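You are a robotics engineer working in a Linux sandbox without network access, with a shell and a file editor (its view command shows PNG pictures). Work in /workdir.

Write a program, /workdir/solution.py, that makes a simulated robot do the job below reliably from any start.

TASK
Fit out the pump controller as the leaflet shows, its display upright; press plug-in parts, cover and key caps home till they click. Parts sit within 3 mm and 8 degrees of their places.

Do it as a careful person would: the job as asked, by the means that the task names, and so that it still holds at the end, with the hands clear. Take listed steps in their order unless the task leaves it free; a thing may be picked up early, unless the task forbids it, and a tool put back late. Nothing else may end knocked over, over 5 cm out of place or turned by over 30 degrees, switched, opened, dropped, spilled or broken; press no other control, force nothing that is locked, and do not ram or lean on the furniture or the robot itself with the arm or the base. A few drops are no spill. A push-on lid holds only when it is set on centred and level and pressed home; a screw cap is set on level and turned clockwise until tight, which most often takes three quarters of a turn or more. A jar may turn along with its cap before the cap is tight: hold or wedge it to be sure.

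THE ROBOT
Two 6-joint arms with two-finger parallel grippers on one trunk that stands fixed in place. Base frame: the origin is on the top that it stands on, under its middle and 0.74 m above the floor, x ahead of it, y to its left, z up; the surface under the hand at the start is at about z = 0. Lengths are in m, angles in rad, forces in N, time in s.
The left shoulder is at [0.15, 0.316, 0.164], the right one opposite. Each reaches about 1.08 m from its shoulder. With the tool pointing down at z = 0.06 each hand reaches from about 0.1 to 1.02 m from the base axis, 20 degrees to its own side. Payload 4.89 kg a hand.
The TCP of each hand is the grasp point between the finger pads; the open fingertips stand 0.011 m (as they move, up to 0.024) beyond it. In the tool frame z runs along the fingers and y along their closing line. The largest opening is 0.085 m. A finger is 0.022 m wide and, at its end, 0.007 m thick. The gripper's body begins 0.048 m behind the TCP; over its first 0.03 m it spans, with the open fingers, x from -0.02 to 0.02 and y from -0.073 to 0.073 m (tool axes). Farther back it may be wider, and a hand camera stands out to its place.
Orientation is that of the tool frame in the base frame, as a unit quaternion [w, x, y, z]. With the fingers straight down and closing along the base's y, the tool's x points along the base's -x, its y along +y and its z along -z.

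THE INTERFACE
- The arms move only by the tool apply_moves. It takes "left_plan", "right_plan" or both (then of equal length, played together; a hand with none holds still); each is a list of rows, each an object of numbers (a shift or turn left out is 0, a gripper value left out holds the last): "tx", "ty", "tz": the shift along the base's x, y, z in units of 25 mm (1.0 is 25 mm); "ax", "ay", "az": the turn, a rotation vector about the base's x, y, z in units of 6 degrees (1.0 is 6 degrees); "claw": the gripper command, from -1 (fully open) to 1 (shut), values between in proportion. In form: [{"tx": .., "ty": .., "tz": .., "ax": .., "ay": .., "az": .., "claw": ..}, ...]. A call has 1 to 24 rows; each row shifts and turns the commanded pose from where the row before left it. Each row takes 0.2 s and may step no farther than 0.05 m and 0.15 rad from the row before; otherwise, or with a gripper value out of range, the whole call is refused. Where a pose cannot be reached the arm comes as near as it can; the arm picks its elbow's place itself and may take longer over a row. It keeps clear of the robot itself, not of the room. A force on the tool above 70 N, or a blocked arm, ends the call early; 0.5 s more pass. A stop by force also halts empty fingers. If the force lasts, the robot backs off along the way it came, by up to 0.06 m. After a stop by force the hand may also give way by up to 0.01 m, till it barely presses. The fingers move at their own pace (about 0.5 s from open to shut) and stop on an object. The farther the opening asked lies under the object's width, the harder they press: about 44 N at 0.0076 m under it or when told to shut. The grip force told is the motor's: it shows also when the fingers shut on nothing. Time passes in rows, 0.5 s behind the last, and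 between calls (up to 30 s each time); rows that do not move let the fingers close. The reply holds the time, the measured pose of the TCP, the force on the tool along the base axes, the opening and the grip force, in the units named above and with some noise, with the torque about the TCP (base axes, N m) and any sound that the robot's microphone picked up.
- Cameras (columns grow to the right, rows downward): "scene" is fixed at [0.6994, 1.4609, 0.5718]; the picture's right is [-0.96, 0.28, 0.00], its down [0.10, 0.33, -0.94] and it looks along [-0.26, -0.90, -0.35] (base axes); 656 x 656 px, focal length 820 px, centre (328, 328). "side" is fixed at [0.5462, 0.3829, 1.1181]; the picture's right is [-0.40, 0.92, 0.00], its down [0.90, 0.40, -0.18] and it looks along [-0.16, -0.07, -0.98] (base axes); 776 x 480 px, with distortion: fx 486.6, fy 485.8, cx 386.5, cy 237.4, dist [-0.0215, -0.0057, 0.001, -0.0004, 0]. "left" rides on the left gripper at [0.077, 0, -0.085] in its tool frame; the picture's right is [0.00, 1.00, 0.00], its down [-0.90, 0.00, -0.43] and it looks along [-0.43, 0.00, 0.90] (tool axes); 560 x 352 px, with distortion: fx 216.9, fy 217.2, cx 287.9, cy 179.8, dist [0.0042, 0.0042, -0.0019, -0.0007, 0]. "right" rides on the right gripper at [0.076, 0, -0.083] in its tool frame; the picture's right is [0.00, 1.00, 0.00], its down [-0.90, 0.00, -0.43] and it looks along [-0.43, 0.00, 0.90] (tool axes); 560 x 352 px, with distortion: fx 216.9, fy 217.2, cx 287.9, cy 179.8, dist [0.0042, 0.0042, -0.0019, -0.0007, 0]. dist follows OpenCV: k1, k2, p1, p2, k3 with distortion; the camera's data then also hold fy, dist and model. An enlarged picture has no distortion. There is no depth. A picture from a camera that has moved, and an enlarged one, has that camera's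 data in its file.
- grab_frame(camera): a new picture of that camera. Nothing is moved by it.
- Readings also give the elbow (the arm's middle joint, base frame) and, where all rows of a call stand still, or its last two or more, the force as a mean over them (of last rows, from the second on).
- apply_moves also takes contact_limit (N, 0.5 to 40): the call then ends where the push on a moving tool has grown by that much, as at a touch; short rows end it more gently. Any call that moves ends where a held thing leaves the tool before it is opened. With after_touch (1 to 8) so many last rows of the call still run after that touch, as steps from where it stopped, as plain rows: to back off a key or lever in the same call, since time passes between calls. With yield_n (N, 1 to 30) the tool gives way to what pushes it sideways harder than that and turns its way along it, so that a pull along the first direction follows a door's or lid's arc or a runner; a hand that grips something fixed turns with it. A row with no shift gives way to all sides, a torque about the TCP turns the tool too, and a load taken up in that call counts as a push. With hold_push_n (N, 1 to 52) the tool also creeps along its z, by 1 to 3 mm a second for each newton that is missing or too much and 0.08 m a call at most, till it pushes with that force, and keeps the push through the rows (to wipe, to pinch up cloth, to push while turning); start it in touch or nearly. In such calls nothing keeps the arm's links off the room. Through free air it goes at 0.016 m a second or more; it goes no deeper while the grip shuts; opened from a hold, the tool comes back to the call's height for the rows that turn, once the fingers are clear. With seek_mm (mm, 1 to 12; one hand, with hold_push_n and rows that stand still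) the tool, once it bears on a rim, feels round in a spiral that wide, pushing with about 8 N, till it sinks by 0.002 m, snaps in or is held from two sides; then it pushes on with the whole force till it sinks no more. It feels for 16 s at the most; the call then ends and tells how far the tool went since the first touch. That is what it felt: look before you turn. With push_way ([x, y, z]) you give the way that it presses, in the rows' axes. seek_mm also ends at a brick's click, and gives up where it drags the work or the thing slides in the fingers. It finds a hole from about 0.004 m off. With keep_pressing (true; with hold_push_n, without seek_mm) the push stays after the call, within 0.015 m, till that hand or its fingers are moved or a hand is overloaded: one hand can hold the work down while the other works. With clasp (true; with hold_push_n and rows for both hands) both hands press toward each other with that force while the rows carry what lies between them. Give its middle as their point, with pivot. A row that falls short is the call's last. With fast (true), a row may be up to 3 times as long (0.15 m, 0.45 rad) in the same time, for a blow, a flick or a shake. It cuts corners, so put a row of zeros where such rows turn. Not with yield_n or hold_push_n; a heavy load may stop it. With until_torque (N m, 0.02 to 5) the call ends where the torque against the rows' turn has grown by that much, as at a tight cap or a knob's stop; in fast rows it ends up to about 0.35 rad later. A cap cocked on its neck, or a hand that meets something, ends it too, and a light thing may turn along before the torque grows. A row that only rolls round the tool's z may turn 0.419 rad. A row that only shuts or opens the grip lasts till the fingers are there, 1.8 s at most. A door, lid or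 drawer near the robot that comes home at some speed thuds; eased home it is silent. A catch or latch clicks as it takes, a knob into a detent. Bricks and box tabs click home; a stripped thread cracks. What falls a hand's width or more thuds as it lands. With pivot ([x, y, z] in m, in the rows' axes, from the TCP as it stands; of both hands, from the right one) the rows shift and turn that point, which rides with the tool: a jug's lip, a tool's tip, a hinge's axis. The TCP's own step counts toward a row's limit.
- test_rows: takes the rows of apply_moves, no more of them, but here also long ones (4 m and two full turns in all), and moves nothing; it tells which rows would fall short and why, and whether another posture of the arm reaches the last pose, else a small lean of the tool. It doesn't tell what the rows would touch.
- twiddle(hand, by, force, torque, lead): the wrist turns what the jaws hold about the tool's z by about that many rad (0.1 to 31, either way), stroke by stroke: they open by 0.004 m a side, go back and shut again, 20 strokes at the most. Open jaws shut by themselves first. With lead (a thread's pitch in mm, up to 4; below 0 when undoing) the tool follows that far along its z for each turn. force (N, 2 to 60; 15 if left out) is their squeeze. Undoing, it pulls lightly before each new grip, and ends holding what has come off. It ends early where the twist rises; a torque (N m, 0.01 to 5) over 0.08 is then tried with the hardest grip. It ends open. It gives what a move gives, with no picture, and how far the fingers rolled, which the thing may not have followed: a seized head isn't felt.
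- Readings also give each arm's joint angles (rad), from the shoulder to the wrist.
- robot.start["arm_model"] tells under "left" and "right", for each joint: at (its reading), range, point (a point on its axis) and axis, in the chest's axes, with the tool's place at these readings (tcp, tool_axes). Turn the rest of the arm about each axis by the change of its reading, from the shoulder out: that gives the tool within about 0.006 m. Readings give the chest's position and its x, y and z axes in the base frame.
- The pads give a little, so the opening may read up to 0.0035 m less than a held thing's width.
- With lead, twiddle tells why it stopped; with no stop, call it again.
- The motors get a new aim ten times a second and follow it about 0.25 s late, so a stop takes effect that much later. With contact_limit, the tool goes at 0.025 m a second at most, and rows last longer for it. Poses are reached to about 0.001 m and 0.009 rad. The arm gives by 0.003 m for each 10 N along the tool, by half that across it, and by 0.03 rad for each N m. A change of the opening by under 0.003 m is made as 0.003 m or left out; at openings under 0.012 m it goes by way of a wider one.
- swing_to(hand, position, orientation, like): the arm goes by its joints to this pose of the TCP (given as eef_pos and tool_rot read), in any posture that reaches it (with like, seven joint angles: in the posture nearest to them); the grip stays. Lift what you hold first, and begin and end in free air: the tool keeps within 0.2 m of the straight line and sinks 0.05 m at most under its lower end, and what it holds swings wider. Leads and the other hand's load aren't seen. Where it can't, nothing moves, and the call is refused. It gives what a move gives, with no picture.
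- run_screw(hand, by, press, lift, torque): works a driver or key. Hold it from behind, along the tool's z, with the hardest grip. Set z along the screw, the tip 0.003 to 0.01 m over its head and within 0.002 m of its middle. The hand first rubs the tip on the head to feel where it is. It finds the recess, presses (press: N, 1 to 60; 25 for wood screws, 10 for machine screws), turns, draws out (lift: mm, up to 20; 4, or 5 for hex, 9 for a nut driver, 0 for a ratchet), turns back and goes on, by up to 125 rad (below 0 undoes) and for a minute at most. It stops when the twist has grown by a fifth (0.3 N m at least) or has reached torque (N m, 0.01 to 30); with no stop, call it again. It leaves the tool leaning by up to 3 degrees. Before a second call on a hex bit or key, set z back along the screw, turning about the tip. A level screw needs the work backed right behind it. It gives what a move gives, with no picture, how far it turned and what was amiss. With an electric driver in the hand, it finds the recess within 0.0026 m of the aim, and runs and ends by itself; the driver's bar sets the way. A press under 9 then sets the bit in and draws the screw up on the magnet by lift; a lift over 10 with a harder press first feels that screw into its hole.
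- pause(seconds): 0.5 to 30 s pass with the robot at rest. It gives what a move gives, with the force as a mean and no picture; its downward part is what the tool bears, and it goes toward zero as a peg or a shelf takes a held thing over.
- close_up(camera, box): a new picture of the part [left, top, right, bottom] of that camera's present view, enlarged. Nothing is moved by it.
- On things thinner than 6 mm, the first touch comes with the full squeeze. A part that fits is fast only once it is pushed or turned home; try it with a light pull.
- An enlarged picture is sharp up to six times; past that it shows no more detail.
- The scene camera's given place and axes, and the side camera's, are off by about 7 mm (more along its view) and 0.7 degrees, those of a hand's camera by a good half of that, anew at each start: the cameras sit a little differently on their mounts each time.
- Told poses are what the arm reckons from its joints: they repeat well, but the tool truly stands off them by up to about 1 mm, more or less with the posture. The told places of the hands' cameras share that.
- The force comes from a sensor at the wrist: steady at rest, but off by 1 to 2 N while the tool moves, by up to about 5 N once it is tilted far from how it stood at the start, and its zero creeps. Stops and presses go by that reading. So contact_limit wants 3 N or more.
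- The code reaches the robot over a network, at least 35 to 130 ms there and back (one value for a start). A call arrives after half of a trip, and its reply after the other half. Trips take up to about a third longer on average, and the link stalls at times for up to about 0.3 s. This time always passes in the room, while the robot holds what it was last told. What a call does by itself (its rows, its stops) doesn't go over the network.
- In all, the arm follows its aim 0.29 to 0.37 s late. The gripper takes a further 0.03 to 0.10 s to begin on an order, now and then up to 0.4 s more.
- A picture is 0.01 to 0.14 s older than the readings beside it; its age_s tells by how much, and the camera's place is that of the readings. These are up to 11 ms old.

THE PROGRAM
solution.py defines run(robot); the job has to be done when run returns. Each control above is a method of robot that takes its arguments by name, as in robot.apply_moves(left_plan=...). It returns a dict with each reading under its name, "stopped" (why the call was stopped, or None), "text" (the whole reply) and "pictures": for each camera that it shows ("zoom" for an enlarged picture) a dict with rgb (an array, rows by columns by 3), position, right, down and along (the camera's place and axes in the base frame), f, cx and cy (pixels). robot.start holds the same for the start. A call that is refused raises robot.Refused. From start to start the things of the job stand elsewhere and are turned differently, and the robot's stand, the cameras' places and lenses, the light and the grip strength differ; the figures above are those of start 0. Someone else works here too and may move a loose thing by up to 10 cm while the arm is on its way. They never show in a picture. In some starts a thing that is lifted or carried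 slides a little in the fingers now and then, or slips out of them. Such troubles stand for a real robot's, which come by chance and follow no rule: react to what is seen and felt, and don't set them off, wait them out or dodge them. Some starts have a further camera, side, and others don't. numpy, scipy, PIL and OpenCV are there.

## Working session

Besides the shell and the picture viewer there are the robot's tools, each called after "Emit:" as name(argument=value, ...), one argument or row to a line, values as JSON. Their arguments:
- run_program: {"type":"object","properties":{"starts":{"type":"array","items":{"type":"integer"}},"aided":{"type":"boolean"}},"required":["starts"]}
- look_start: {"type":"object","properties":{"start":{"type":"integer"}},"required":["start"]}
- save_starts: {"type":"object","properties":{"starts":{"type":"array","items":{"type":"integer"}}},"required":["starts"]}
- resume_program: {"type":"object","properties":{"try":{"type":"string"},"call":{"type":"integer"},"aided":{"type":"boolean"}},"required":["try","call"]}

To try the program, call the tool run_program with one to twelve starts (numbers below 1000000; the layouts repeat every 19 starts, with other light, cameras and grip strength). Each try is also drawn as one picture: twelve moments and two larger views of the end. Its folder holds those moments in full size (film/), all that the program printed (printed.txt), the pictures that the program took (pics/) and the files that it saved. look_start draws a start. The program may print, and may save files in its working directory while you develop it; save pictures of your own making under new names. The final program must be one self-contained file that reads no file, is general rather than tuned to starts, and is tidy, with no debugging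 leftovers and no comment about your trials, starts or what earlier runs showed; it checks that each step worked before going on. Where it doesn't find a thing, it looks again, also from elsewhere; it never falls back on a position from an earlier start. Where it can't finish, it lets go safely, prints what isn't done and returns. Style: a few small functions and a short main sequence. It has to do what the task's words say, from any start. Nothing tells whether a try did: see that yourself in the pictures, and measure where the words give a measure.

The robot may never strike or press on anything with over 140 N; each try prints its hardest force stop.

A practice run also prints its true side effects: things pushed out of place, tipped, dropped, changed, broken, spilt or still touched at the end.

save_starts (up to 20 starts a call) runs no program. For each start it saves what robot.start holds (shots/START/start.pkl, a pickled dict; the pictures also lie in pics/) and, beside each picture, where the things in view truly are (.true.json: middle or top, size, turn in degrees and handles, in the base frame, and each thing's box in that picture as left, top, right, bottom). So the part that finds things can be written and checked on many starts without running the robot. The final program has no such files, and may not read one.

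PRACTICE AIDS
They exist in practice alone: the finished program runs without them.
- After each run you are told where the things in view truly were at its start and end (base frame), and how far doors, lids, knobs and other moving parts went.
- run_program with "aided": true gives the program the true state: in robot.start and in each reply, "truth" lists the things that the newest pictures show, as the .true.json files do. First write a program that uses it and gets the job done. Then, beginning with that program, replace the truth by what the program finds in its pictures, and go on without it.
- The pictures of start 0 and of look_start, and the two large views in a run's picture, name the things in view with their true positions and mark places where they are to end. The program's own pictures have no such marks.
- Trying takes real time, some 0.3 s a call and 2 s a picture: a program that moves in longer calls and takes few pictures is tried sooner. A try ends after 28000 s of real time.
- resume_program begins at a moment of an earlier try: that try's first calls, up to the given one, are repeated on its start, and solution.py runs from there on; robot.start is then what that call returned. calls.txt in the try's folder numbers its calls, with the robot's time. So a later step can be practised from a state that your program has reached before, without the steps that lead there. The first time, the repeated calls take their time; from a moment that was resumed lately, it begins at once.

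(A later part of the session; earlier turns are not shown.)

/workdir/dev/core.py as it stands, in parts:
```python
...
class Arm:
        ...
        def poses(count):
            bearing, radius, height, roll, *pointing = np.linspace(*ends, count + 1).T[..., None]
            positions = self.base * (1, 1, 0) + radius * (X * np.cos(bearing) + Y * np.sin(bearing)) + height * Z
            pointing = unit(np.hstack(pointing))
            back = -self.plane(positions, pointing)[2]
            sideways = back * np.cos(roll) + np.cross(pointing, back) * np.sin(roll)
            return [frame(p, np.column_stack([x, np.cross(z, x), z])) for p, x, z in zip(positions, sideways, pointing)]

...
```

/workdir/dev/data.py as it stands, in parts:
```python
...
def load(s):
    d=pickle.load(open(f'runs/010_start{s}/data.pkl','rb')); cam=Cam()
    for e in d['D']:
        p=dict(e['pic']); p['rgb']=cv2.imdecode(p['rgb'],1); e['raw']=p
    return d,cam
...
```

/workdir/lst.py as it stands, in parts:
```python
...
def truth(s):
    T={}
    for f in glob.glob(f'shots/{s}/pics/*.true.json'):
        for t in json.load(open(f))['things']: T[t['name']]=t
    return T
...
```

```bash
cd /workdir && cat dev/fake.py dev/p1.py dev/lg.sh dev/show.py dev/ed.py lst.py; ls runs; ls runs/012_start0 | head -30; cat shots/0/pics/000_side.true.json | head -60
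```

```text
import sys,pickle,os,copy,time; sys.path.insert(0,'/workdir'); sys.path.insert(0,'/workdir/dev'); os.chdir('/workdir')
import core; from core import *
np.set_printoptions(precision=1,suppress=True,linewidth=200)
class Fake:
    def __init__(s,start): s.start=pickle.load(open(f'shots/{start}/start.pkl','rb'))
    def test_rows(s,**k): return {}
def setpose(arm,pose,opening=85):
    q=Rotation.from_matrix(pose[:3,:3]).as_quat()
    arm.reply={f'{arm.side}_eef_pos':pose[:3,3]/1000,f'{arm.side}_tool_rot':[q[3],*q[:3]],f'{arm.side}_width':opening/1000}
Arm.follow=lambda self,poses:setpose(self,poses[-1],self.opening)
Arm.grip=lambda self,o:setpose(self,self.pose,o)
def make(start,poses):
    b=Bench(Fake(start))
    for t in b.things: t.pose=poses.get(t.name)
    c=b.housing.centre(); b.arms.sort(key=lambda a:norm(a.base-c))
    for a in b.arms: setpose(a,a.stance(a.bearing(a.pose[:3,3]),360,400))
    make_way(b,b.arms[1],ring(c,350,12)); setpose(b.arms[0],lookouts(b.arms[0],c,100)[0]); return b
def why(b,arm,tool,opening,but=None):
    return {getattr(o,'name','arm'):round(float(g),1) for o in b.obstacles(arm,but) for g in [arm.room([tool],opening,[o])[0]] if g<arm.room([tool],opening,[])[0]-1e-6 and g<5}, arm.room([tool],opening,[])[0].round(1)
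from fake import *
b=make(0,pickle.load(open('runs/011_start0/poses.pkl','rb'))); arm=b.arms[0]; part=b.parts[0]
print(b.arms[1].pose[:3,3])
for h in (60,140,260):
    for p in lookouts(arm,part.centre(),h): print(h,why(b,arm,p@shift(x=25),85), b.way(arm,p@shift(x=25),85) is not None)
for g in side_grips(part,part.rests[0],12,0):
    t=part.pose@g.hand; print(t[:3,2],t[:3,0],why(b,arm,t,g.opening,part))
print(b.furnishings[0].pose, place(b.furnishings[0].pose,np.array([[-210,0,0],[210,0,0],[0,0,303],[0,100,0]])))
#!/bin/bash
# lg.sh RUN START from to  : log without survey noise
grep -v -E 'identify.* no |^\S+ wide' runs/$(printf %03d $1)_start$2/log.txt | sed -n '/SURVEY/,$p' | sed -n "${3:-1},${4:-60}p" | cut -c1-${5:-230}
import sys,glob,cv2,os
sys.path.insert(0,os.path.dirname(__file__))
from sheet import sheet
# show.py RUN start:ids start:ids ... [cN]
ims=[]; cols=4
for arg in sys.argv[2:]:
    if arg[0]=='c': cols=int(arg[1:]); continue
    s,l=arg.split(':'); run=f'/workdir/runs/{int(sys.argv[1]):03d}_start{s}'; ids=[]
    for a in l.split(','):
        if '-' in a: x,y=map(int,a.split('-')); ids+=range(x,y+1)
        else: ids.append(int(a))
    ims+=[cv2.imread(f)[...,::-1] for i in ids for f in glob.glob(f'{run}/d{i:04d}.jpg')]
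sheet(ims,cols,'/workdir/v/a.jpg',min(560,1500//cols))
def sub(p,*pairs):
    p='/workdir/src/'+p+'.py'; s=open(p).read()
    for a,b in pairs:
        assert a in s,(p,a); s=s.replace(a,b)
    open(p,'w').write(s)
def between(p,a,b,new):
    p='/workdir/src/'+p+'.py'; s=open(p).read(); i=s.index(a); j=s.index(b,i) if b else len(s)
    open(p,'w').write(s[:i]+new+s[j:])
import json,glob,pickle,sys
def truth(s):
    T={}
    for f in glob.glob(f'shots/{s}/pics/*.true.json'):
        for t in json.load(open(f))['things']: T[t['name']]=t
    return T
if __name__=='__main__':
  for s in map(int,sys.argv[1:]):
    T=truth(s)
    d=pickle.load(open(f'shots/{s}/start.pkl','rb'))
    print('==',s,d['left_eef_pos'],d['right_eef_pos'],list(d['pictures']), d['arm_model']['left']['point'][0],d['arm_model']['right']['point'][0])
    out=[]
    for n,t in T.items():
        small=max(t['size'])<0.04 and t['size'][0]<0.025
        odd=(small and (t['tilt']!=90 or t['foot_top_z'][0]>0.001)) or (not small and t['tilt']!=0)
        if odd or max(t['size'])>0.1: out.append(f"{n}{t['centre']} y{t['yaw']} t{t['tilt']}")
    print('   ',len(T),'; '.join(out))
002_start0
003_start0
004_start0
005_start0
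006_start0
007_start0
008_start0
009_start0
009_start1
009_start13
009_start14
009_start2
009_start3
010_start0
010_start1
010_start14
010_start2
010_start3
011_start0
012_start0
calls.txt
d0001.jpg
d0002.jpg
d0003.jpg
d0004.jpg
d0005.jpg
d0006.jpg
d0007.jpg
d0008.jpg
d0009.jpg
d0010.jpg
d0011.jpg
d0012.jpg
d0013.jpg
d0014.jpg
d0015.jpg
d0016.jpg
d0017.jpg
d0018.jpg
d0019.jpg
d0020.jpg
d0021.jpg
d0022.jpg
d0023.jpg
d0024.jpg
d0025.jpg
d0026.jpg
d0027.jpg
d0028.jpg
d0029.jpg
{"time_s": 0.0, "things": [{"name": "white capacitor", "centre": [0.253, 0.381, 0.028], "size": [0.028, 0.028, 0.055], "yaw": -47.0, "tilt": 0, "foot_top_z": [0.0, 0.055], "box": [428, 197, 442, 215]}, {"name": "green terminal plug", "centre": [0.769, 0.397, 0.007], "size": [0.014, 0.024, 0.029], "yaw": 135.0, "tilt": 90, "foot_top_z": [0.0, 0.014], "box": [341, 415, 356, 430]}, {"name": "orange terminal plug", "centre": [0.466, 0.133, 0.007], "size": [0.014, 0.019, 0.029], "yaw": 178.0, "tilt": 90, "foot_top_z": [0.0, 0.014], "box": [293, 242, 305, 256]}, {"name": "grey terminal plug", "centre": [0.435, 0.084, 0.007], "size": [0.014, 0.014, 0.029], "yaw": -76.0, "tilt": 90, "foot_top_z": [0.0, 0.014], "box": [280, 224, 294, 232]}, {"name": "black relay", "centre": [0.521, 0.174, 0.007], "size": [0.014, 0.029, 0.033], "yaw": -114.0, "tilt": 90, "foot_top_z": [0.0, 0.014], "box": [297, 268, 316, 287]}, {"name": "purple flow module", "centre": [0.264, 0.261, 0.006], "size": [0.012, 0.016, 0.027], "yaw": -29.0, "tilt": 90, "foot_top_z": [0.0, 0.012], "box": [380, 187, 392, 198]}, {"name": "blue relay", "centre": [0.342, 0.036, 0.007], "size": [0.013, 0.021, 0.027], "yaw": 111.0, "tilt": 90, "foot_top_z": [0.0, 0.013], "box": [279, 179, 292, 189]}, {"name": "red fuse", "centre": [0.299, 0.34, 0.006], "size":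 [0.022, 0.012, 0.025], "yaw": 97.0, "tilt": 90, "foot_top_z": [0.0, 0.012], "box": [405, 213, 416, 226]}, {"name": "yellow fuse", "centre": [0.524, 0.54, 0.006], "size": [0.018, 0.012, 0.025], "yaw": -71.0, "tilt": 90, "foot_top_z": [0.0, 0.012], "box": [448, 338, 457, 350]}, {"name": "display module", "centre": [0.179, 0.245, 0.017], "size": [0.05, 0.03, 0.033], "yaw": 109.0, "tilt": 0, "foot_top_z": [0.0, 0.033], "box": [383, 148, 405, 166]}, {"name": "controller cover", "centre": [0.413, -0.12, 0.027], "size": [0.176, 0.116, 0.053], "yaw": -37.0, "tilt": 0, "foot_top_z": [0.0, 0.053], "box": [165, 150, 258, 224]}, {"name": "red key cap", "centre": [0.061, 0.172, 0.006], "size": [0.012, 0.012, 0.026], "yaw": 121.0, "tilt": 90, "foot_top_z": [0.0, 0.012], "box": [381, 103, 392, 108]}, {"name": "yellow key cap", "centre": [0.118, -0.066, 0.006], "size": [0.012, 0.012, 0.026], "yaw": -21.0, "tilt": 90, "foot_top_z": [0.0, 0.012], "box": [283, 84, 294, 94]}, {"name": "white key cap", "centre": [0.321, 0.259, 0.006], "size": [0.012, 0.012, 0.026], "yaw": 138.0, "tilt": 90, "foot_top_z": [-0.002, 0.014], "box": [371, 208, 380, 220]}, {"name": "black key cap", "centre": [0.346, 0.095, 0.006], "size": [0.012, 0.012, 0.026], "yaw": 175.0, "tilt": 90, "foot_top_z": [0.0, 0.012], "box": [303, 190, 312, 202]}, {"name": "controller housing", "centre": [0.412, 0.235, 0.03], "size": [0.191, 0.116, 0.044], "yaw": -135.0, "tilt": 0, "foot_top_z": [0.008, 0.052], "box": [311, 197, 386, 288]}]}
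```

View /workdir/start0/pics/000_scene.png

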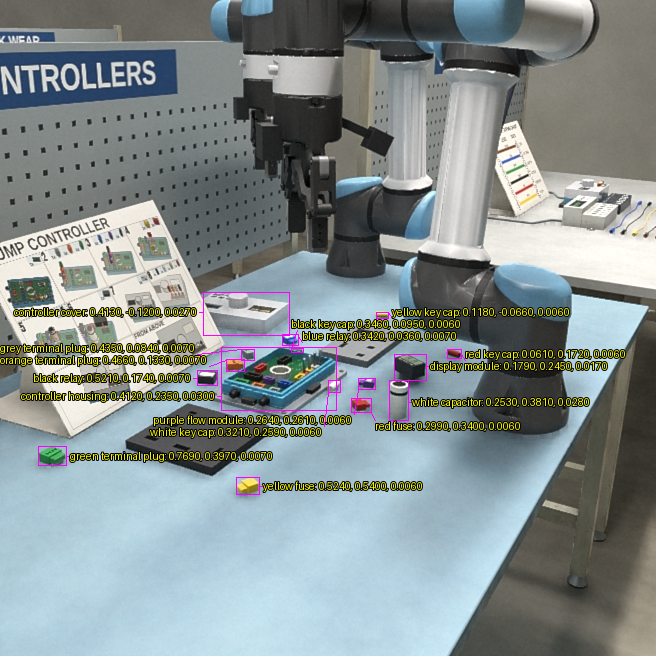

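View /workdir/start0/pics/000_side.png

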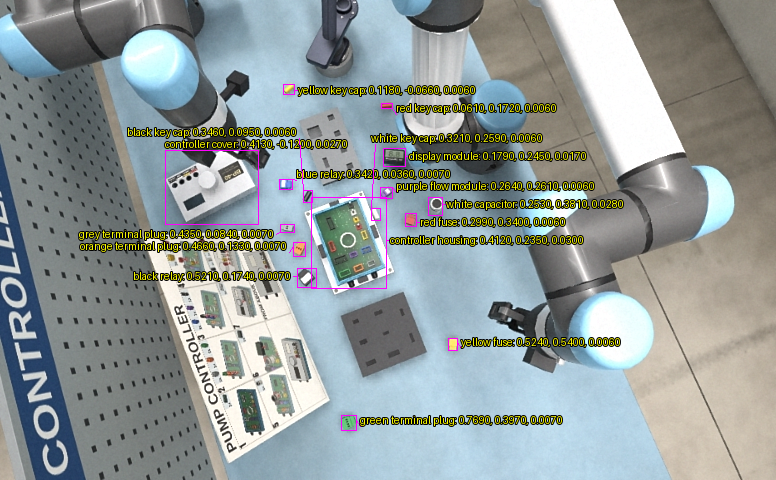

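```bash
cd /workdir && cat dev/cmp.py; dev/lg.sh 12 0 1 70 260
```

```text
import sys,glob,pickle; sys.path.insert(0,'/workdir'); sys.path.insert(0,'/workdir/dev')
import os; os.chdir('/workdir')
from lst import truth
from core import *
N={'grey plug':'grey terminal plug','orange plug':'orange terminal plug','green plug':'green terminal plug','flow module':'purple flow module','capacitor':'white capacitor','display':'display module','cover':'controller cover'}
for d in sorted(glob.glob(f"runs/{int(sys.argv[1]):03d}_*")):
    s=int(d.split('start')[1]); T=truth(s%19); P=pickle.load(open(d+'/poses.pkl','rb')); out=[]
    for t in parts_in_order():
        tr=T.get(N.get(t.name,t.name))
        if tr is None: continue
        if P[t.name] is None: out.append(t.name+':MISSING'); continue
        e=place(P[t.name],t.shape.middle)-np.array(tr['centre'])*1000
        up=P[t.name][2,:3]; k=np.abs(up).argmax()
        out.append(f"{norm(e[:2]):.1f}" + (f"({t.name})" if norm(e)>3.5 else '')+('' if up[k]>0 and k==(0 if tr['tilt']==90 else 2) else f'[{t.name} up {up.round()}]'))
    print(d[5:],' '.join(out),[n for n in('leaflet','black holder','grey holder') if P[n] is None])
    os.system(f"grep -E 'mount|REFUSED' {d}/log.txt | cut -c1-260")
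[109|87] SURVEY missing []
[117|93] locate grey plug left True ['#36', '#37'] [0.99, 0.98] (438.5,70.6,7.0) +x off=0.0 yaw=103.5 moved [-0.8, -0.1, 0.0] [-0.0, -0.0, -0.7]
[117|93] seating_plan grey plug left False 0.0s
[133|103] take grey plug left #38 a=0.93 seen [-0.3, 0.0, -0.0] [0.0, -0.0, 0.1] width 14.1/14/26 tool (433.1,95.9,52.8) -z off=35.2 yaw=-76.4 held [0.4, -0.0, -0.5] [0.2, -0.2, -0.0]
[133|103] MISHAP in put_down there is no room to put it down
[137|105] hold True #39 a=0.95 slid [-0.8, 0.1, 0.4] [0.3, -5.5, -0.4] w=14.1
[147|109] hold True #40 a=0.86 slid [1.7, -0.6, 0.9] [-0.3, 4.8, -0.3] w=14.1
[153|112]   send {'contact_limit': 3} stopped: stopped in row 13 (left hand): the force on the tool changed by as much as was asked; the  heard: None F [1.3, 2.1, -1.6] part in housing (77.6,127.2,6.5) +x off=0.1 yaw=15.4 {}
[155|114] put grey plug (441.9,85.8,6.5) +x off=0.1 yaw=-119.6
[165|122] locate grey plug left True ['#41', '#42'] [0.95, 0.93] (442.4,86.0,7.0) +x off=0.0 yaw=-119.9 moved [0.4, 0.2, 0.5] [0.1, 0.0, -0.3]
[165|122] seating_plan grey plug left False 0.0s
[176|131] take grey plug left #43 a=0.93 seen [-0.2, -0.0, -0.0] [-0.0, -0.0, -0.4] width 14.1/14/26 tool (429.2,64.3,53.8) -z off=35.2 yaw=59.7 held [-0.7, 0.0, 0.3] [-0.0, -0.2, -0.0]
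[176|131] MISHAP in put_down there is no room to put it down
[181|133] hold True #44 a=0.93 slid [0.1, -0.3, 0.5] [-0.1, 0.5, -0.2] w=14.1
[189|137] hold True #45 a=0.77 slid [-1.6, 1.0, -0.6] [0.4, -0.5, 0.3] w=14.1
[196|140]   send {'contact_limit': 3} stopped: stopped in row 13 (left hand): the force on the tool changed by as much as was asked; the  heard: None F [-1.6, -2.3, 2.2] part in housing (106.0,135.5,6.1) +x off=0.3 yaw=-164.8 {}
[198|142] put grey plug (427.8,59.8,6.1) +x off=0.3 yaw=60.3
[207|150] locate grey plug left True ['#46', '#47'] [0.93, 0.98] (428.0,59.5,7.0) +x off=0.0 yaw=60.1 moved [0.3, -0.3, 0.9] [0.1, 0.2, -0.1]
[207|150] seating_plan grey plug left False 0.0s
[218|159] take grey plug left #48 a=0.94 seen [-0.0, 0.0, -0.0] [-0.0, -0.0, 0.3] width 14.1/14/26 tool (440.6,81.8,53.2) -z off=34.8 yaw=-119.6 held [0.3, -0.0, -0.2] [0.2, 0.2, -0.0]
[218|159] MISHAP in put_down there is no room to put it down
[224|161] hold True #49 a=0.86 slid [-0.3, 0.5, 0.2] [0.4, 0.6, -0.2] w=14.1
[225|164] hold True #50 a=1.00 slid [-0.7, -0.1, 0.9] [0.2, -4.2, -0.6] w=14.1
[231|167]   send {'contact_limit': 3} stopped: stopped in row 12 (left hand): the force on the tool changed by as much as was asked; the  heard: None F [-1.3, -3.0, 2.4] part in housing (105.8,135.4,6.3) +x off=0.1 yaw=-164.9 {}
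[234|169] put grey plug (427.8,60.0,6.3) +x off=0.1 yaw=60.1
[243|177] locate grey plug left True ['#51', '#52'] [0.98, 0.94] (427.7,59.6,7.0) +x off=0.0 yaw=58.8 moved [-0.1, -0.4, 0.7] [0.1, 0.0, -1.3]
[243|177] seating_plan grey plug left False 0.0s
[260|187] take grey plug left #53 a=1.00 seen [0.0, -0.2, -0.0] [-0.0, 0.0, 0.4] width 14.1/14/26 tool (441.1,81.7,53.5) -z off=34.8 yaw=58.9 held [-0.5, 0.1, 0.4] [-0.3, -0.2, -0.3]
[265|190] hold True #54 a=0.97 slid [0.0, -0.5, 1.0] [-0.3, 0.2, 0.2] w=14.1
[270|193]   send {'contact_limit': 3} stopped: stopped in row 12 (left hand): the force on the tool changed by as much as was asked; the  heard: None F [0.6, 2.8, -3.4] part in housing (91.7,130.4,0.3) +z off=0.3 yaw=-15.3 {}
[272|195] put grey plug (434.3,73.5,0.3) +z off=0.3 yaw=-150.2
[290|205] take grey plug left #55 a=0.97 seen [-0.5, 0.1, -0.0] [0.0, 0.0, 0.3] width 14.1/14/26 tool (434.2,73.5,65.3) -z off=0.5 yaw=-59.7 held [-0.2, -0.1, 0.2] [0.2, -0.2, 0.1]
[292|208] hold True #56 a=0.94 slid [-0.8, -0.5, 0.4] [-0.3, 0.5, 0.0] w=14.1
[292|209] housing #57 [-0.4, -0.2, 0.0] [0.0, 0.0, 0.0]
[297|212]   send {'contact_limit': 5} stopped: stopped in row 6 (left hand): the force on the tool changed by as much as was asked; the c heard: None F [0.1, 0.6, 0.9] part in housing (-68.0,-31.4,28.0) +z off=0.2 yaw=0.3 {}
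[301|213]   send {'hold_push_n': 30, 'seek_mm': 3} stopped: stopped in row 10 (left hand): it sank and bears again, or is held from two sides; the com heard: snap F [-0.1, 0.0, 1.9] part in housing (-68.2,-31.1,20.6) +z off=0.7 yaw=0.2 {'the left tool went sin
[304|216] housing #58 [0.4, -0.2, 0.0] [0.0, 0.0, -0.0]
[304|217] proud #59 -0.5732469921705814 a=0.98
[304|217] DONE grey plug cpu 39
[311|223] locate orange plug left True ['#60', '#61'] [0.99, 0.93] (451.9,133.6,7.0) +x off=0.0 yaw=-2.0 moved [-0.7, -0.4, 0.0] [0.0, 0.0, 0.8]
[311|223] seating_plan orange plug left False 0.0s
[322|232] take orange plug left #62 a=0.95 seen [-0.2, 0.2, -0.0] [0.0, -0.0, -0.2] width 18.6/19/31 tool (477.6,133.0,52.4) -z off=35.1 yaw=177.4 held [-0.1, -0.1, -0.1] [0.2, -0.1, -0.3]
[322|232] MISHAP in put_down there is no room to put it down
[326|234] hold True #63 a=0.93 slid [0.3, 0.7, 1.0] [0.3, 0.2, 0.3] w=18.6
[330|237] hold True #64 a=0.99 slid [-0.8, -0.1, -0.3] [0.1, 2.1, -0.9] w=18.6
[336|240]   send {'contact_limit': 3} stopped: stopped in row 13 (left hand): the force on the tool changed by as much as was asked; the  heard: None F [-1.2, -1.9, 2.1] part in housing (47.1,129.1,6.2) +x off=0.3 yaw=-164.9 {}
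[338|242] put orange plug (464.8,105.6,6.2) +x off=0.3 yaw=60.2
[347|250] locate orange plug left True ['#65', '#66'] [0.94, 0.97] (464.7,105.7,7.0) +x off=0.0 yaw=59.0 moved [-0.1, 0.1, 0.8] [0.2, -0.2, -1.1]
[347|250] seating_plan orange plug left False 0.0s
[364|260] take orange plug left #67 a=0.93 seen [0.1, -0.1, -0.1] [0.0, 0.0, 0.3] width 18.6/19/31 tool (478.4,127.5,54.0) -z off=34.9 yaw=59.7 held [0.5, -0.0, 0.8] [-0.3, -0.0, 0.3]
[369|263] hold True #68 a=0.97 slid [-0.9, -0.7, 0.9] [-0.3, 0.1, -0.4] w=18.6
[374|266]   send {'contact_limit': 3} stopped: stopped in row 12 (left hand): the force on the tool changed by as much as was asked; the  heard: None F [1.0, 2.0, -3.9] part in housing (92.3,130.9,0.2) +z off=0.2 yaw=-14.8 {}
[377|268] put orange plug (434.2,72.3,0.2) +z off=0.2 yaw=-149.8
[394|278] take orange plug left #69 a=1.00 seen [-0.2, 0.0, -0.0] [0.0, -0.0, 0.3] width 14.1/14/26 tool (433.0,72.9,65.1) -z off=0.0 yaw=-59.6 held [0.4, 0.0, -0.2] [-0.1, -0.1, -0.1]
[397|281] hold True #70 a=1.00 slid [-0.6, -0.7, 1.2] [-0.7, 1.8, -0.1] w=14.1
[397|282] housing #71 [-0.1, -0.0, 0.0] [0.0, 0.0, 0.0]
[401|285]   send {'contact_limit': 5} stopped: stopped in row 6 (left hand): the force on the tool changed by as much as was asked; the c heard: None F [0.0, -0.4, 0.2] part in housing (-68.5,-0.0,27.3) +z off=0.3 yaw=-0.0 {}
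[406|286]   send {'hold_push_n': 30, 'seek_mm': 3} stopped: stopped in row 10 (left hand): it sank and bears again, or is held from two sides; the com heard: snap F [-1.2, -0.9, 0.7] part in housing (-68.8,0.0,19.8) +z off=1.1 yaw=-0.1 {'the left tool went sin
[408|289] housing #72 [0.6, 0.4, 0.0] [0.0, 0.0, -0.0]
[408|290] proud #73 -1.0405037937656338 a=1.00
[408|290] DONE orange plug cpu 46
[416|296] locate green plug left True ['#74', '#75'] [0.89, 0.98] (759.1,407.4,7.0) +x off=0.0 yaw=-45.4 moved [-2.5, -1.5, 0.0] [-0.0, 0.0, 0.2]
[416|296] seating_plan green plug left False 0.0s
[428|305] take green plug left #76 a=0.99 seen [-0.1, 0.3, -0.0] [-0.0, -0.0, -0.0] width 23.9/24/36 tool (766.5,399.3,52.8) -z off=10.1 yaw=-45.2 held [-0.2, -0.0, -0.0] [0.5, -0.0, 0.3]
[433|308] hold True #77 a=0.98 slid [-0.3, 0.9, 3.9] [0.3, 1.1, 0.2] w=23.9
[439|311]   send {'contact_limit': 3} stopped: stopped in row 13 (left hand): the force on the tool changed by as much as was asked; the  heard: None F [-0.1, -0.8, 0.6] part in housing (-169.6,-152.4,6.7) +x off=0.2 yaw=-15.4 {}
[441|313] put green plug (419.3,458.3,6.7) +x off=0.2 yaw=-150.4
[441|313] seating_plan green plug left False 0.0s
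[450|322] take green plug left #78 a=1.00 seen [-0.3, 0.3, -0.0] [-0.0, -0.0, 0.3] width 23.9/24/36 tool (409.3,452.0,52.4) -z off=9.6 yaw=-150.0 held [-0.2, -0.0, 0.5] [0.2, 0.4, 0.1]
[452|325] hold True #79 a=1.00 slid [-0.6, 0.7, 0.9] [0.2, 0.1, 0.5] w=23.9
```

```bash
cd /workdir && python3 lst.py $(seq 0 18) | cut -c1-600; python3 - <<'E'
import sys; sys.path.insert(0,'dev')
from fake import *
from lst import truth
P=pickle.load(open('runs/012_start0/poses.pkl','rb'))
for k,p in P.items(): print(k,p[:3,3],'x',p[:3,0].round(2).tolist(),'z',p[:3,2].round(2).tolist(), 'hz',np.degrees(np.arctan2(p[1,2],p[0,2])).round(),'hx',np.degrees(np.arctan2(p[1,0],p[0,0])).round(),'hy',np.degrees(np.arctan2(p[1,1],p[0,1])).round())
for n,t in truth(0).items(): print(n,t['centre'],t['yaw'],t['tilt'])
E
```

```text
== 0 [0.4609, 0.5904, 0.3553] [0.3871, 0.0335, 0.3377] ['scene', 'right', 'left', 'side'] [0.06, 0.42, 0.0] [0.06, -0.42, 0.0]
    16 controller cover[0.413, -0.12, 0.027] y-37.0 t0; controller housing[0.412, 0.235, 0.03] y-135.0 t0
== 1 [0.4408, 0.5403, 0.3233] [0.3851, 0.0513, 0.3551] ['scene', 'right', 'left', 'side'] [0.06, 0.42, 0.0] [0.06, -0.42, 0.0]
    16 controller cover[0.313, -0.109, 0.027] y-127.0 t0; white key cap[0.174, 0.0, 0.017] y94.0 t0; black parts holder[0.566, 0.389, 0.007] y-135.0 t0
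== 2 [0.5526, -0.0973, 0.256] [0.4101, -0.4329, 0.33] ['scene', 'right', 'left', 'side'] [0.06, 0.42, 0.0] [0.06, -0.42, 0.0]
    16 controller cover[0.618, -0.462, 0.027] y-15.0 t0; controller leaflet[0.678, -0.133, 0.133] y-87.0 t0
== 3 [0.4751, 0.4991, 0.2828] [0.4673, 0.0838, 0.3128] ['scene', 'right', 'left', 'side'] [0.06, 0.42, 0.0] [0.06, -0.42, 0.0]
    16 display module[0.165, 0.136, 0.018] y-39.0 t9; controller cover[0.394, -0.127, 0.027] y19.0 t0; black parts holder[0.566, 0.389, 0.007] y-135.0 t0
== 4 [0.4126, 0.5192, 0.3469] [0.4742, 0.018, 0.3133] ['scene', 'right', 'left', 'side'] [0.06, 0.42, 0.0] [0.06, -0.42, 0.0]
    16 controller cover[0.352, -0.12, 0.027] y-124.0 t0; controller leaflet[0.679, 0.063, 0.133] y-135.0 t0
== 5 [0.4833, 0.5032, 0.2701] [0.3875, 0.0266, 0.3258] ['scene', 'right', 'left', 'side'] [0.06, 0.42, 0.0] [0.06, -0.42, 0.0]
    16 controller cover[0.297, -0.034, 0.027] y-135.0 t0; black parts holder[0.566, 0.389, 0.007] y-135.0 t0
== 6 [0.319, 0.7924, 0.2488] [0.4678, 0.0811, 0.3248] ['scene', 'right', 'left', 'side'] [0.06, 0.42, 0.0] [0.06, -0.42, 0.0]
    16 controller cover[0.343, -0.045, 0.027] y-44.0 t0; controller leaflet[0.714, 0.096, 0.133] y-135.0 t0
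== 7 [0.4429, 0.5694, 0.2822] [0.3853, 0.0493, 0.3299] ['scene', 'right', 'left', 'side'] [0.06, 0.42, 0.0] [0.06, -0.42, 0.0]
    16 controller cover[0.403, -0.105, 0.027] y129.0 t0; black parts holder[0.566, 0.389, 0.007] y-135.0 t0
== 8 [0.4821, 0.6303, 0.3395] [0.475, 0.0097, 0.2827] ['scene', 'right', 'left', 'side'] [0.06, 0.42, 0.0] [0.06, -0.42, 0.0]
    16 controller cover[0.363, -0.07, 0.027] y129.0 t0; controller leaflet[0.685, 0.093, 0.133] y-135.0 t0
== 9 [0.3039, 0.7759, 0.2786] [0.4745, 0.014, 0.2533] ['scene', 'right', 'left', 'side'] [0.06, 0.42, 0.0] [0.06, -0.42, 0.0]
    16 controller cover[0.393, -0.126, 0.027] y131.0 t0; controller housing[0.412, 0.235, 0.03] y-135.0 t0
== 10 [0.475, 0.5574, 0.3415] [0.4751, 0.0049, 0.2835] ['scene', 'right', 'left', 'side'] [0.06, 0.42, 0.0] [0.06, -0.42, 0.0]
    16 controller cover[0.31, -0.082, 0.027] y-37.0 t0; controller leaflet[0.729, 0.146, 0.133] y-138.0 t0
== 11 [0.5566, 0.5619, 0.3282] [0.4716, -0.0541, 0.3025] ['scene', 'right', 'left', 'side'] [0.06, 0.42, 0.0] [0.06, -0.42, 0.0]
    16 controller cover[0.353, -0.08, 0.027] y128.0 t0; controller leaflet[0.685, 0.093, 0.133] y-135.0 t0
== 12 [0.433, 0.4794, 0.3341] [0.5606, 0.0168, 0.3027] ['scene', 'right', 'left', 'side'] [0.06, 0.42, 0.0] [0.06, -0.42, 0.0]
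    16 controller cover[0.295, -0.06, 0.027] y39.0 t0; controller leaflet[0.65, 0.036, 0.133] y-134.0 t0
== 13 [0.5057, 0.5844, 0.2858] [0.4686, 0.0772, 0.2586] ['scene', 'right', 'left', 'side'] [0.06, 0.42, 0.0] [0.06, -0.42, 0.0]
    16 controller cover[0.294, -0.087, 0.027] y148.0 t0; controller leaflet[0.659, 0.068, 0.133] y-131.0 t0
== 14 [0.4965, 0.5746, 0.2832] [0.5519, 0.1013, 0.2489] ['scene', 'right', 'left', 'side'] [0.06, 0.42, 0.0] [0.06, -0.42, 0.0]
    16 controller cover[0.426, -0.082, 0.027] y-179.0 t0; controller leaflet[0.677, 0.161, 0.133] y-137.0 t0
== 15 [0.3329, 0.7662, 0.2802] [0.3874, 0.0227, 0.3412] ['scene', 'right', 'left', 'side'] [0.06, 0.42, 0.0] [0.06, -0.42, 0.0]
    16 controller cover[0.338, -0.123, 0.027] y-18.0 t0; grey parts holder[0.212, 0.092, 0.007] y-135.0 t0
== 16 [0.5121, 0.5603, 0.3261] [0.5608, 0.0152, 0.3106] ['scene', 'right', 'left', 'side'] [0.06, 0.42, 0.0] [0.06, -0.42, 0.0]
    16 display module[0.182, 0.163, 0.018] y-41.0 t9; controller cover[0.265, -0.068, 0.027] y-155.0 t0; controller leaflet[0.642, 0.06, 0.133] y-136.0 t0
== 17 [0.3068, 0.779, 0.3085] [0.4746, 0.0186, 0.2837] ['scene', 'right', 'left', 'side'] [0.06, 0.42, 0.0] [0.06, -0.42, 0.0]
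    16 controller cover[0.38, -0.055, 0.027] y51.0 t0; controller leaflet[0.685, 0.093, 0.133] y-135.0 t0
== 18 [0.4977, 0.4418, 0.3362] [0.4746, 0.0057, 0.3311] ['scene', 'right', 'left', 'side'] [0.06, 0.42, 0.0] [0.06, -0.42, 0.0]
    16 controller cover[0.339, -0.134, 0.027] y-78.0 t0; controller leaflet[0.679, 0.075, 0.133] y-132.0 t0
housing [406.8 230.6   0. ] x [-0.71, -0.71, 0.0] z [0.0, 0.0, 1.0] hz 0.0 hx -135.0 hy -45.0
leaflet [608.3 180.4   0.2] x [-0.66, -0.75, 0.0] z [0.36, -0.32, 0.87] hz -41.0 hx -132.0 hy -42.0
black holder [566.1 389.8   0. ] x [-0.71, -0.71, -0.0] z [-0.0, -0.0, 1.0] hz -169.0 hx -135.0 hy -45.0
grey holder [211.9  92.8   0. ] x [-0.71, -0.71, 0.0] z [0.0, 0.0, 1.0] hz 36.0 hx -135.0 hy -45.0
grey plug [439.3  70.7   7. ] x [0.0, -0.0, 1.0] z [-0.24, 0.97, 0.0] hz 104.0 hx -1.0 hy 14.0
orange plug [452.6 134.    7. ] x [-0.0, 0.0, 1.0] z [1.0, -0.05, 0.0] hz -3.0 hx 178.0 hy -93.0
green plug [761.7 408.9   7. ] x [-0.0, -0.0, 1.0] z [0.7, -0.72, 0.0] hz -46.0 hx -168.0 hy -136.0
blue relay [337.4  48.9   6.5] x [-0.0, -0.0, 1.0] z [0.35, -0.94, -0.0] hz -69.0 hx -150.0 hy -159.0
flow module [262.2 263.6   0. ] x [-0.87, 0.49, 0.0] z [-0.0, -0.0, 1.0] hz -111.0 hx 151.0 hy -119.0
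black relay [514.8 159.7   7. ] x [0.0, -0.0, 1.0] z [0.41, 0.91, 0.0] hz 66.0 hx -83.0 hy -24.0
yellow fuse [536.2 546.7   6. ] x [0.0, -0.0, 1.0] z [-0.94, -0.34, 0.0] hz -160.0 hx -48.0 hy 110.0
red fuse [287.6 339.    6. ] x [0.0, 0.0, 1.0] z [0.99, 0.13, -0.0] hz 8.0 hx 31.0 hy -82.0
capacitor [253.2 381.9   0. ] x [-1.0, 0.01, -0.0] z [-0.0, -0.0, 1.0] hz -165.0 hx 180.0 hy -90.0
display [180.2 245.3  -0. ] x [-0.94, -0.33, -0.0] z [-0.0, -0.0, 1.0] hz -178.0 hx -161.0 hy -71.0
cover [ 413.1 -117.5    0. ] x [0.8, -0.6, 0.0] z [-0.0, -0.0, 1.0] hz -132.0 hx -37.0 hy 53.0
black key cap [334.1  96.6   6. ] x [-0.0, 0.0, 1.0] z [1.0, -0.09, 0.0] hz -5.0 hx 176.0 hy -95.0
white key cap [313.1 250.4   6. ] x [-0.0, -0.0, 1.0] z [0.66, 0.75, 0.0] hz 48.0 hx -135.0 hy -42.0
yellow key cap [105.3 -61.    6. ] x [0.0, -0.0, 1.0] z [0.93, -0.38, -0.0] hz -22.0 hx -12.0 hy -112.0
red key cap [ 68.5 161.8   6. ] x [0.0, -0.0, 1.0] z [-0.49, 0.87, 0.0] hz 119.0 hx -55.0 hy 29.0
white capacitor [0.253, 0.381, 0.028] -47.0 0
green terminal plug [0.769, 0.397, 0.007] 135.0 90
orange terminal plug [0.466, 0.133, 0.007] 178.0 90
grey terminal plug [0.435, 0.084, 0.007] -76.0 90
black relay [0.521, 0.174, 0.007] -114.0 90
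purple flow module [0.264, 0.261, 0.006] -29.0 90
blue relay [0.342, 0.036, 0.007] 111.0 90
red fuse [0.299, 0.34, 0.006] 97.0 90
yellow fuse [0.524, 0.54, 0.006] -71.0 90
display module [0.179, 0.245, 0.017] 109.0 0
controller cover [0.413, -0.12, 0.027] -37.0 0
red key cap [0.061, 0.172, 0.006] 121.0 90
yellow key cap [0.118, -0.066, 0.006] -21.0 90
white key cap [0.321, 0.259, 0.006] 138.0 90
black key cap [0.346, 0.095, 0.006] 175.0 90
controller housing [0.412, 0.235, 0.03] -135.0 0
```

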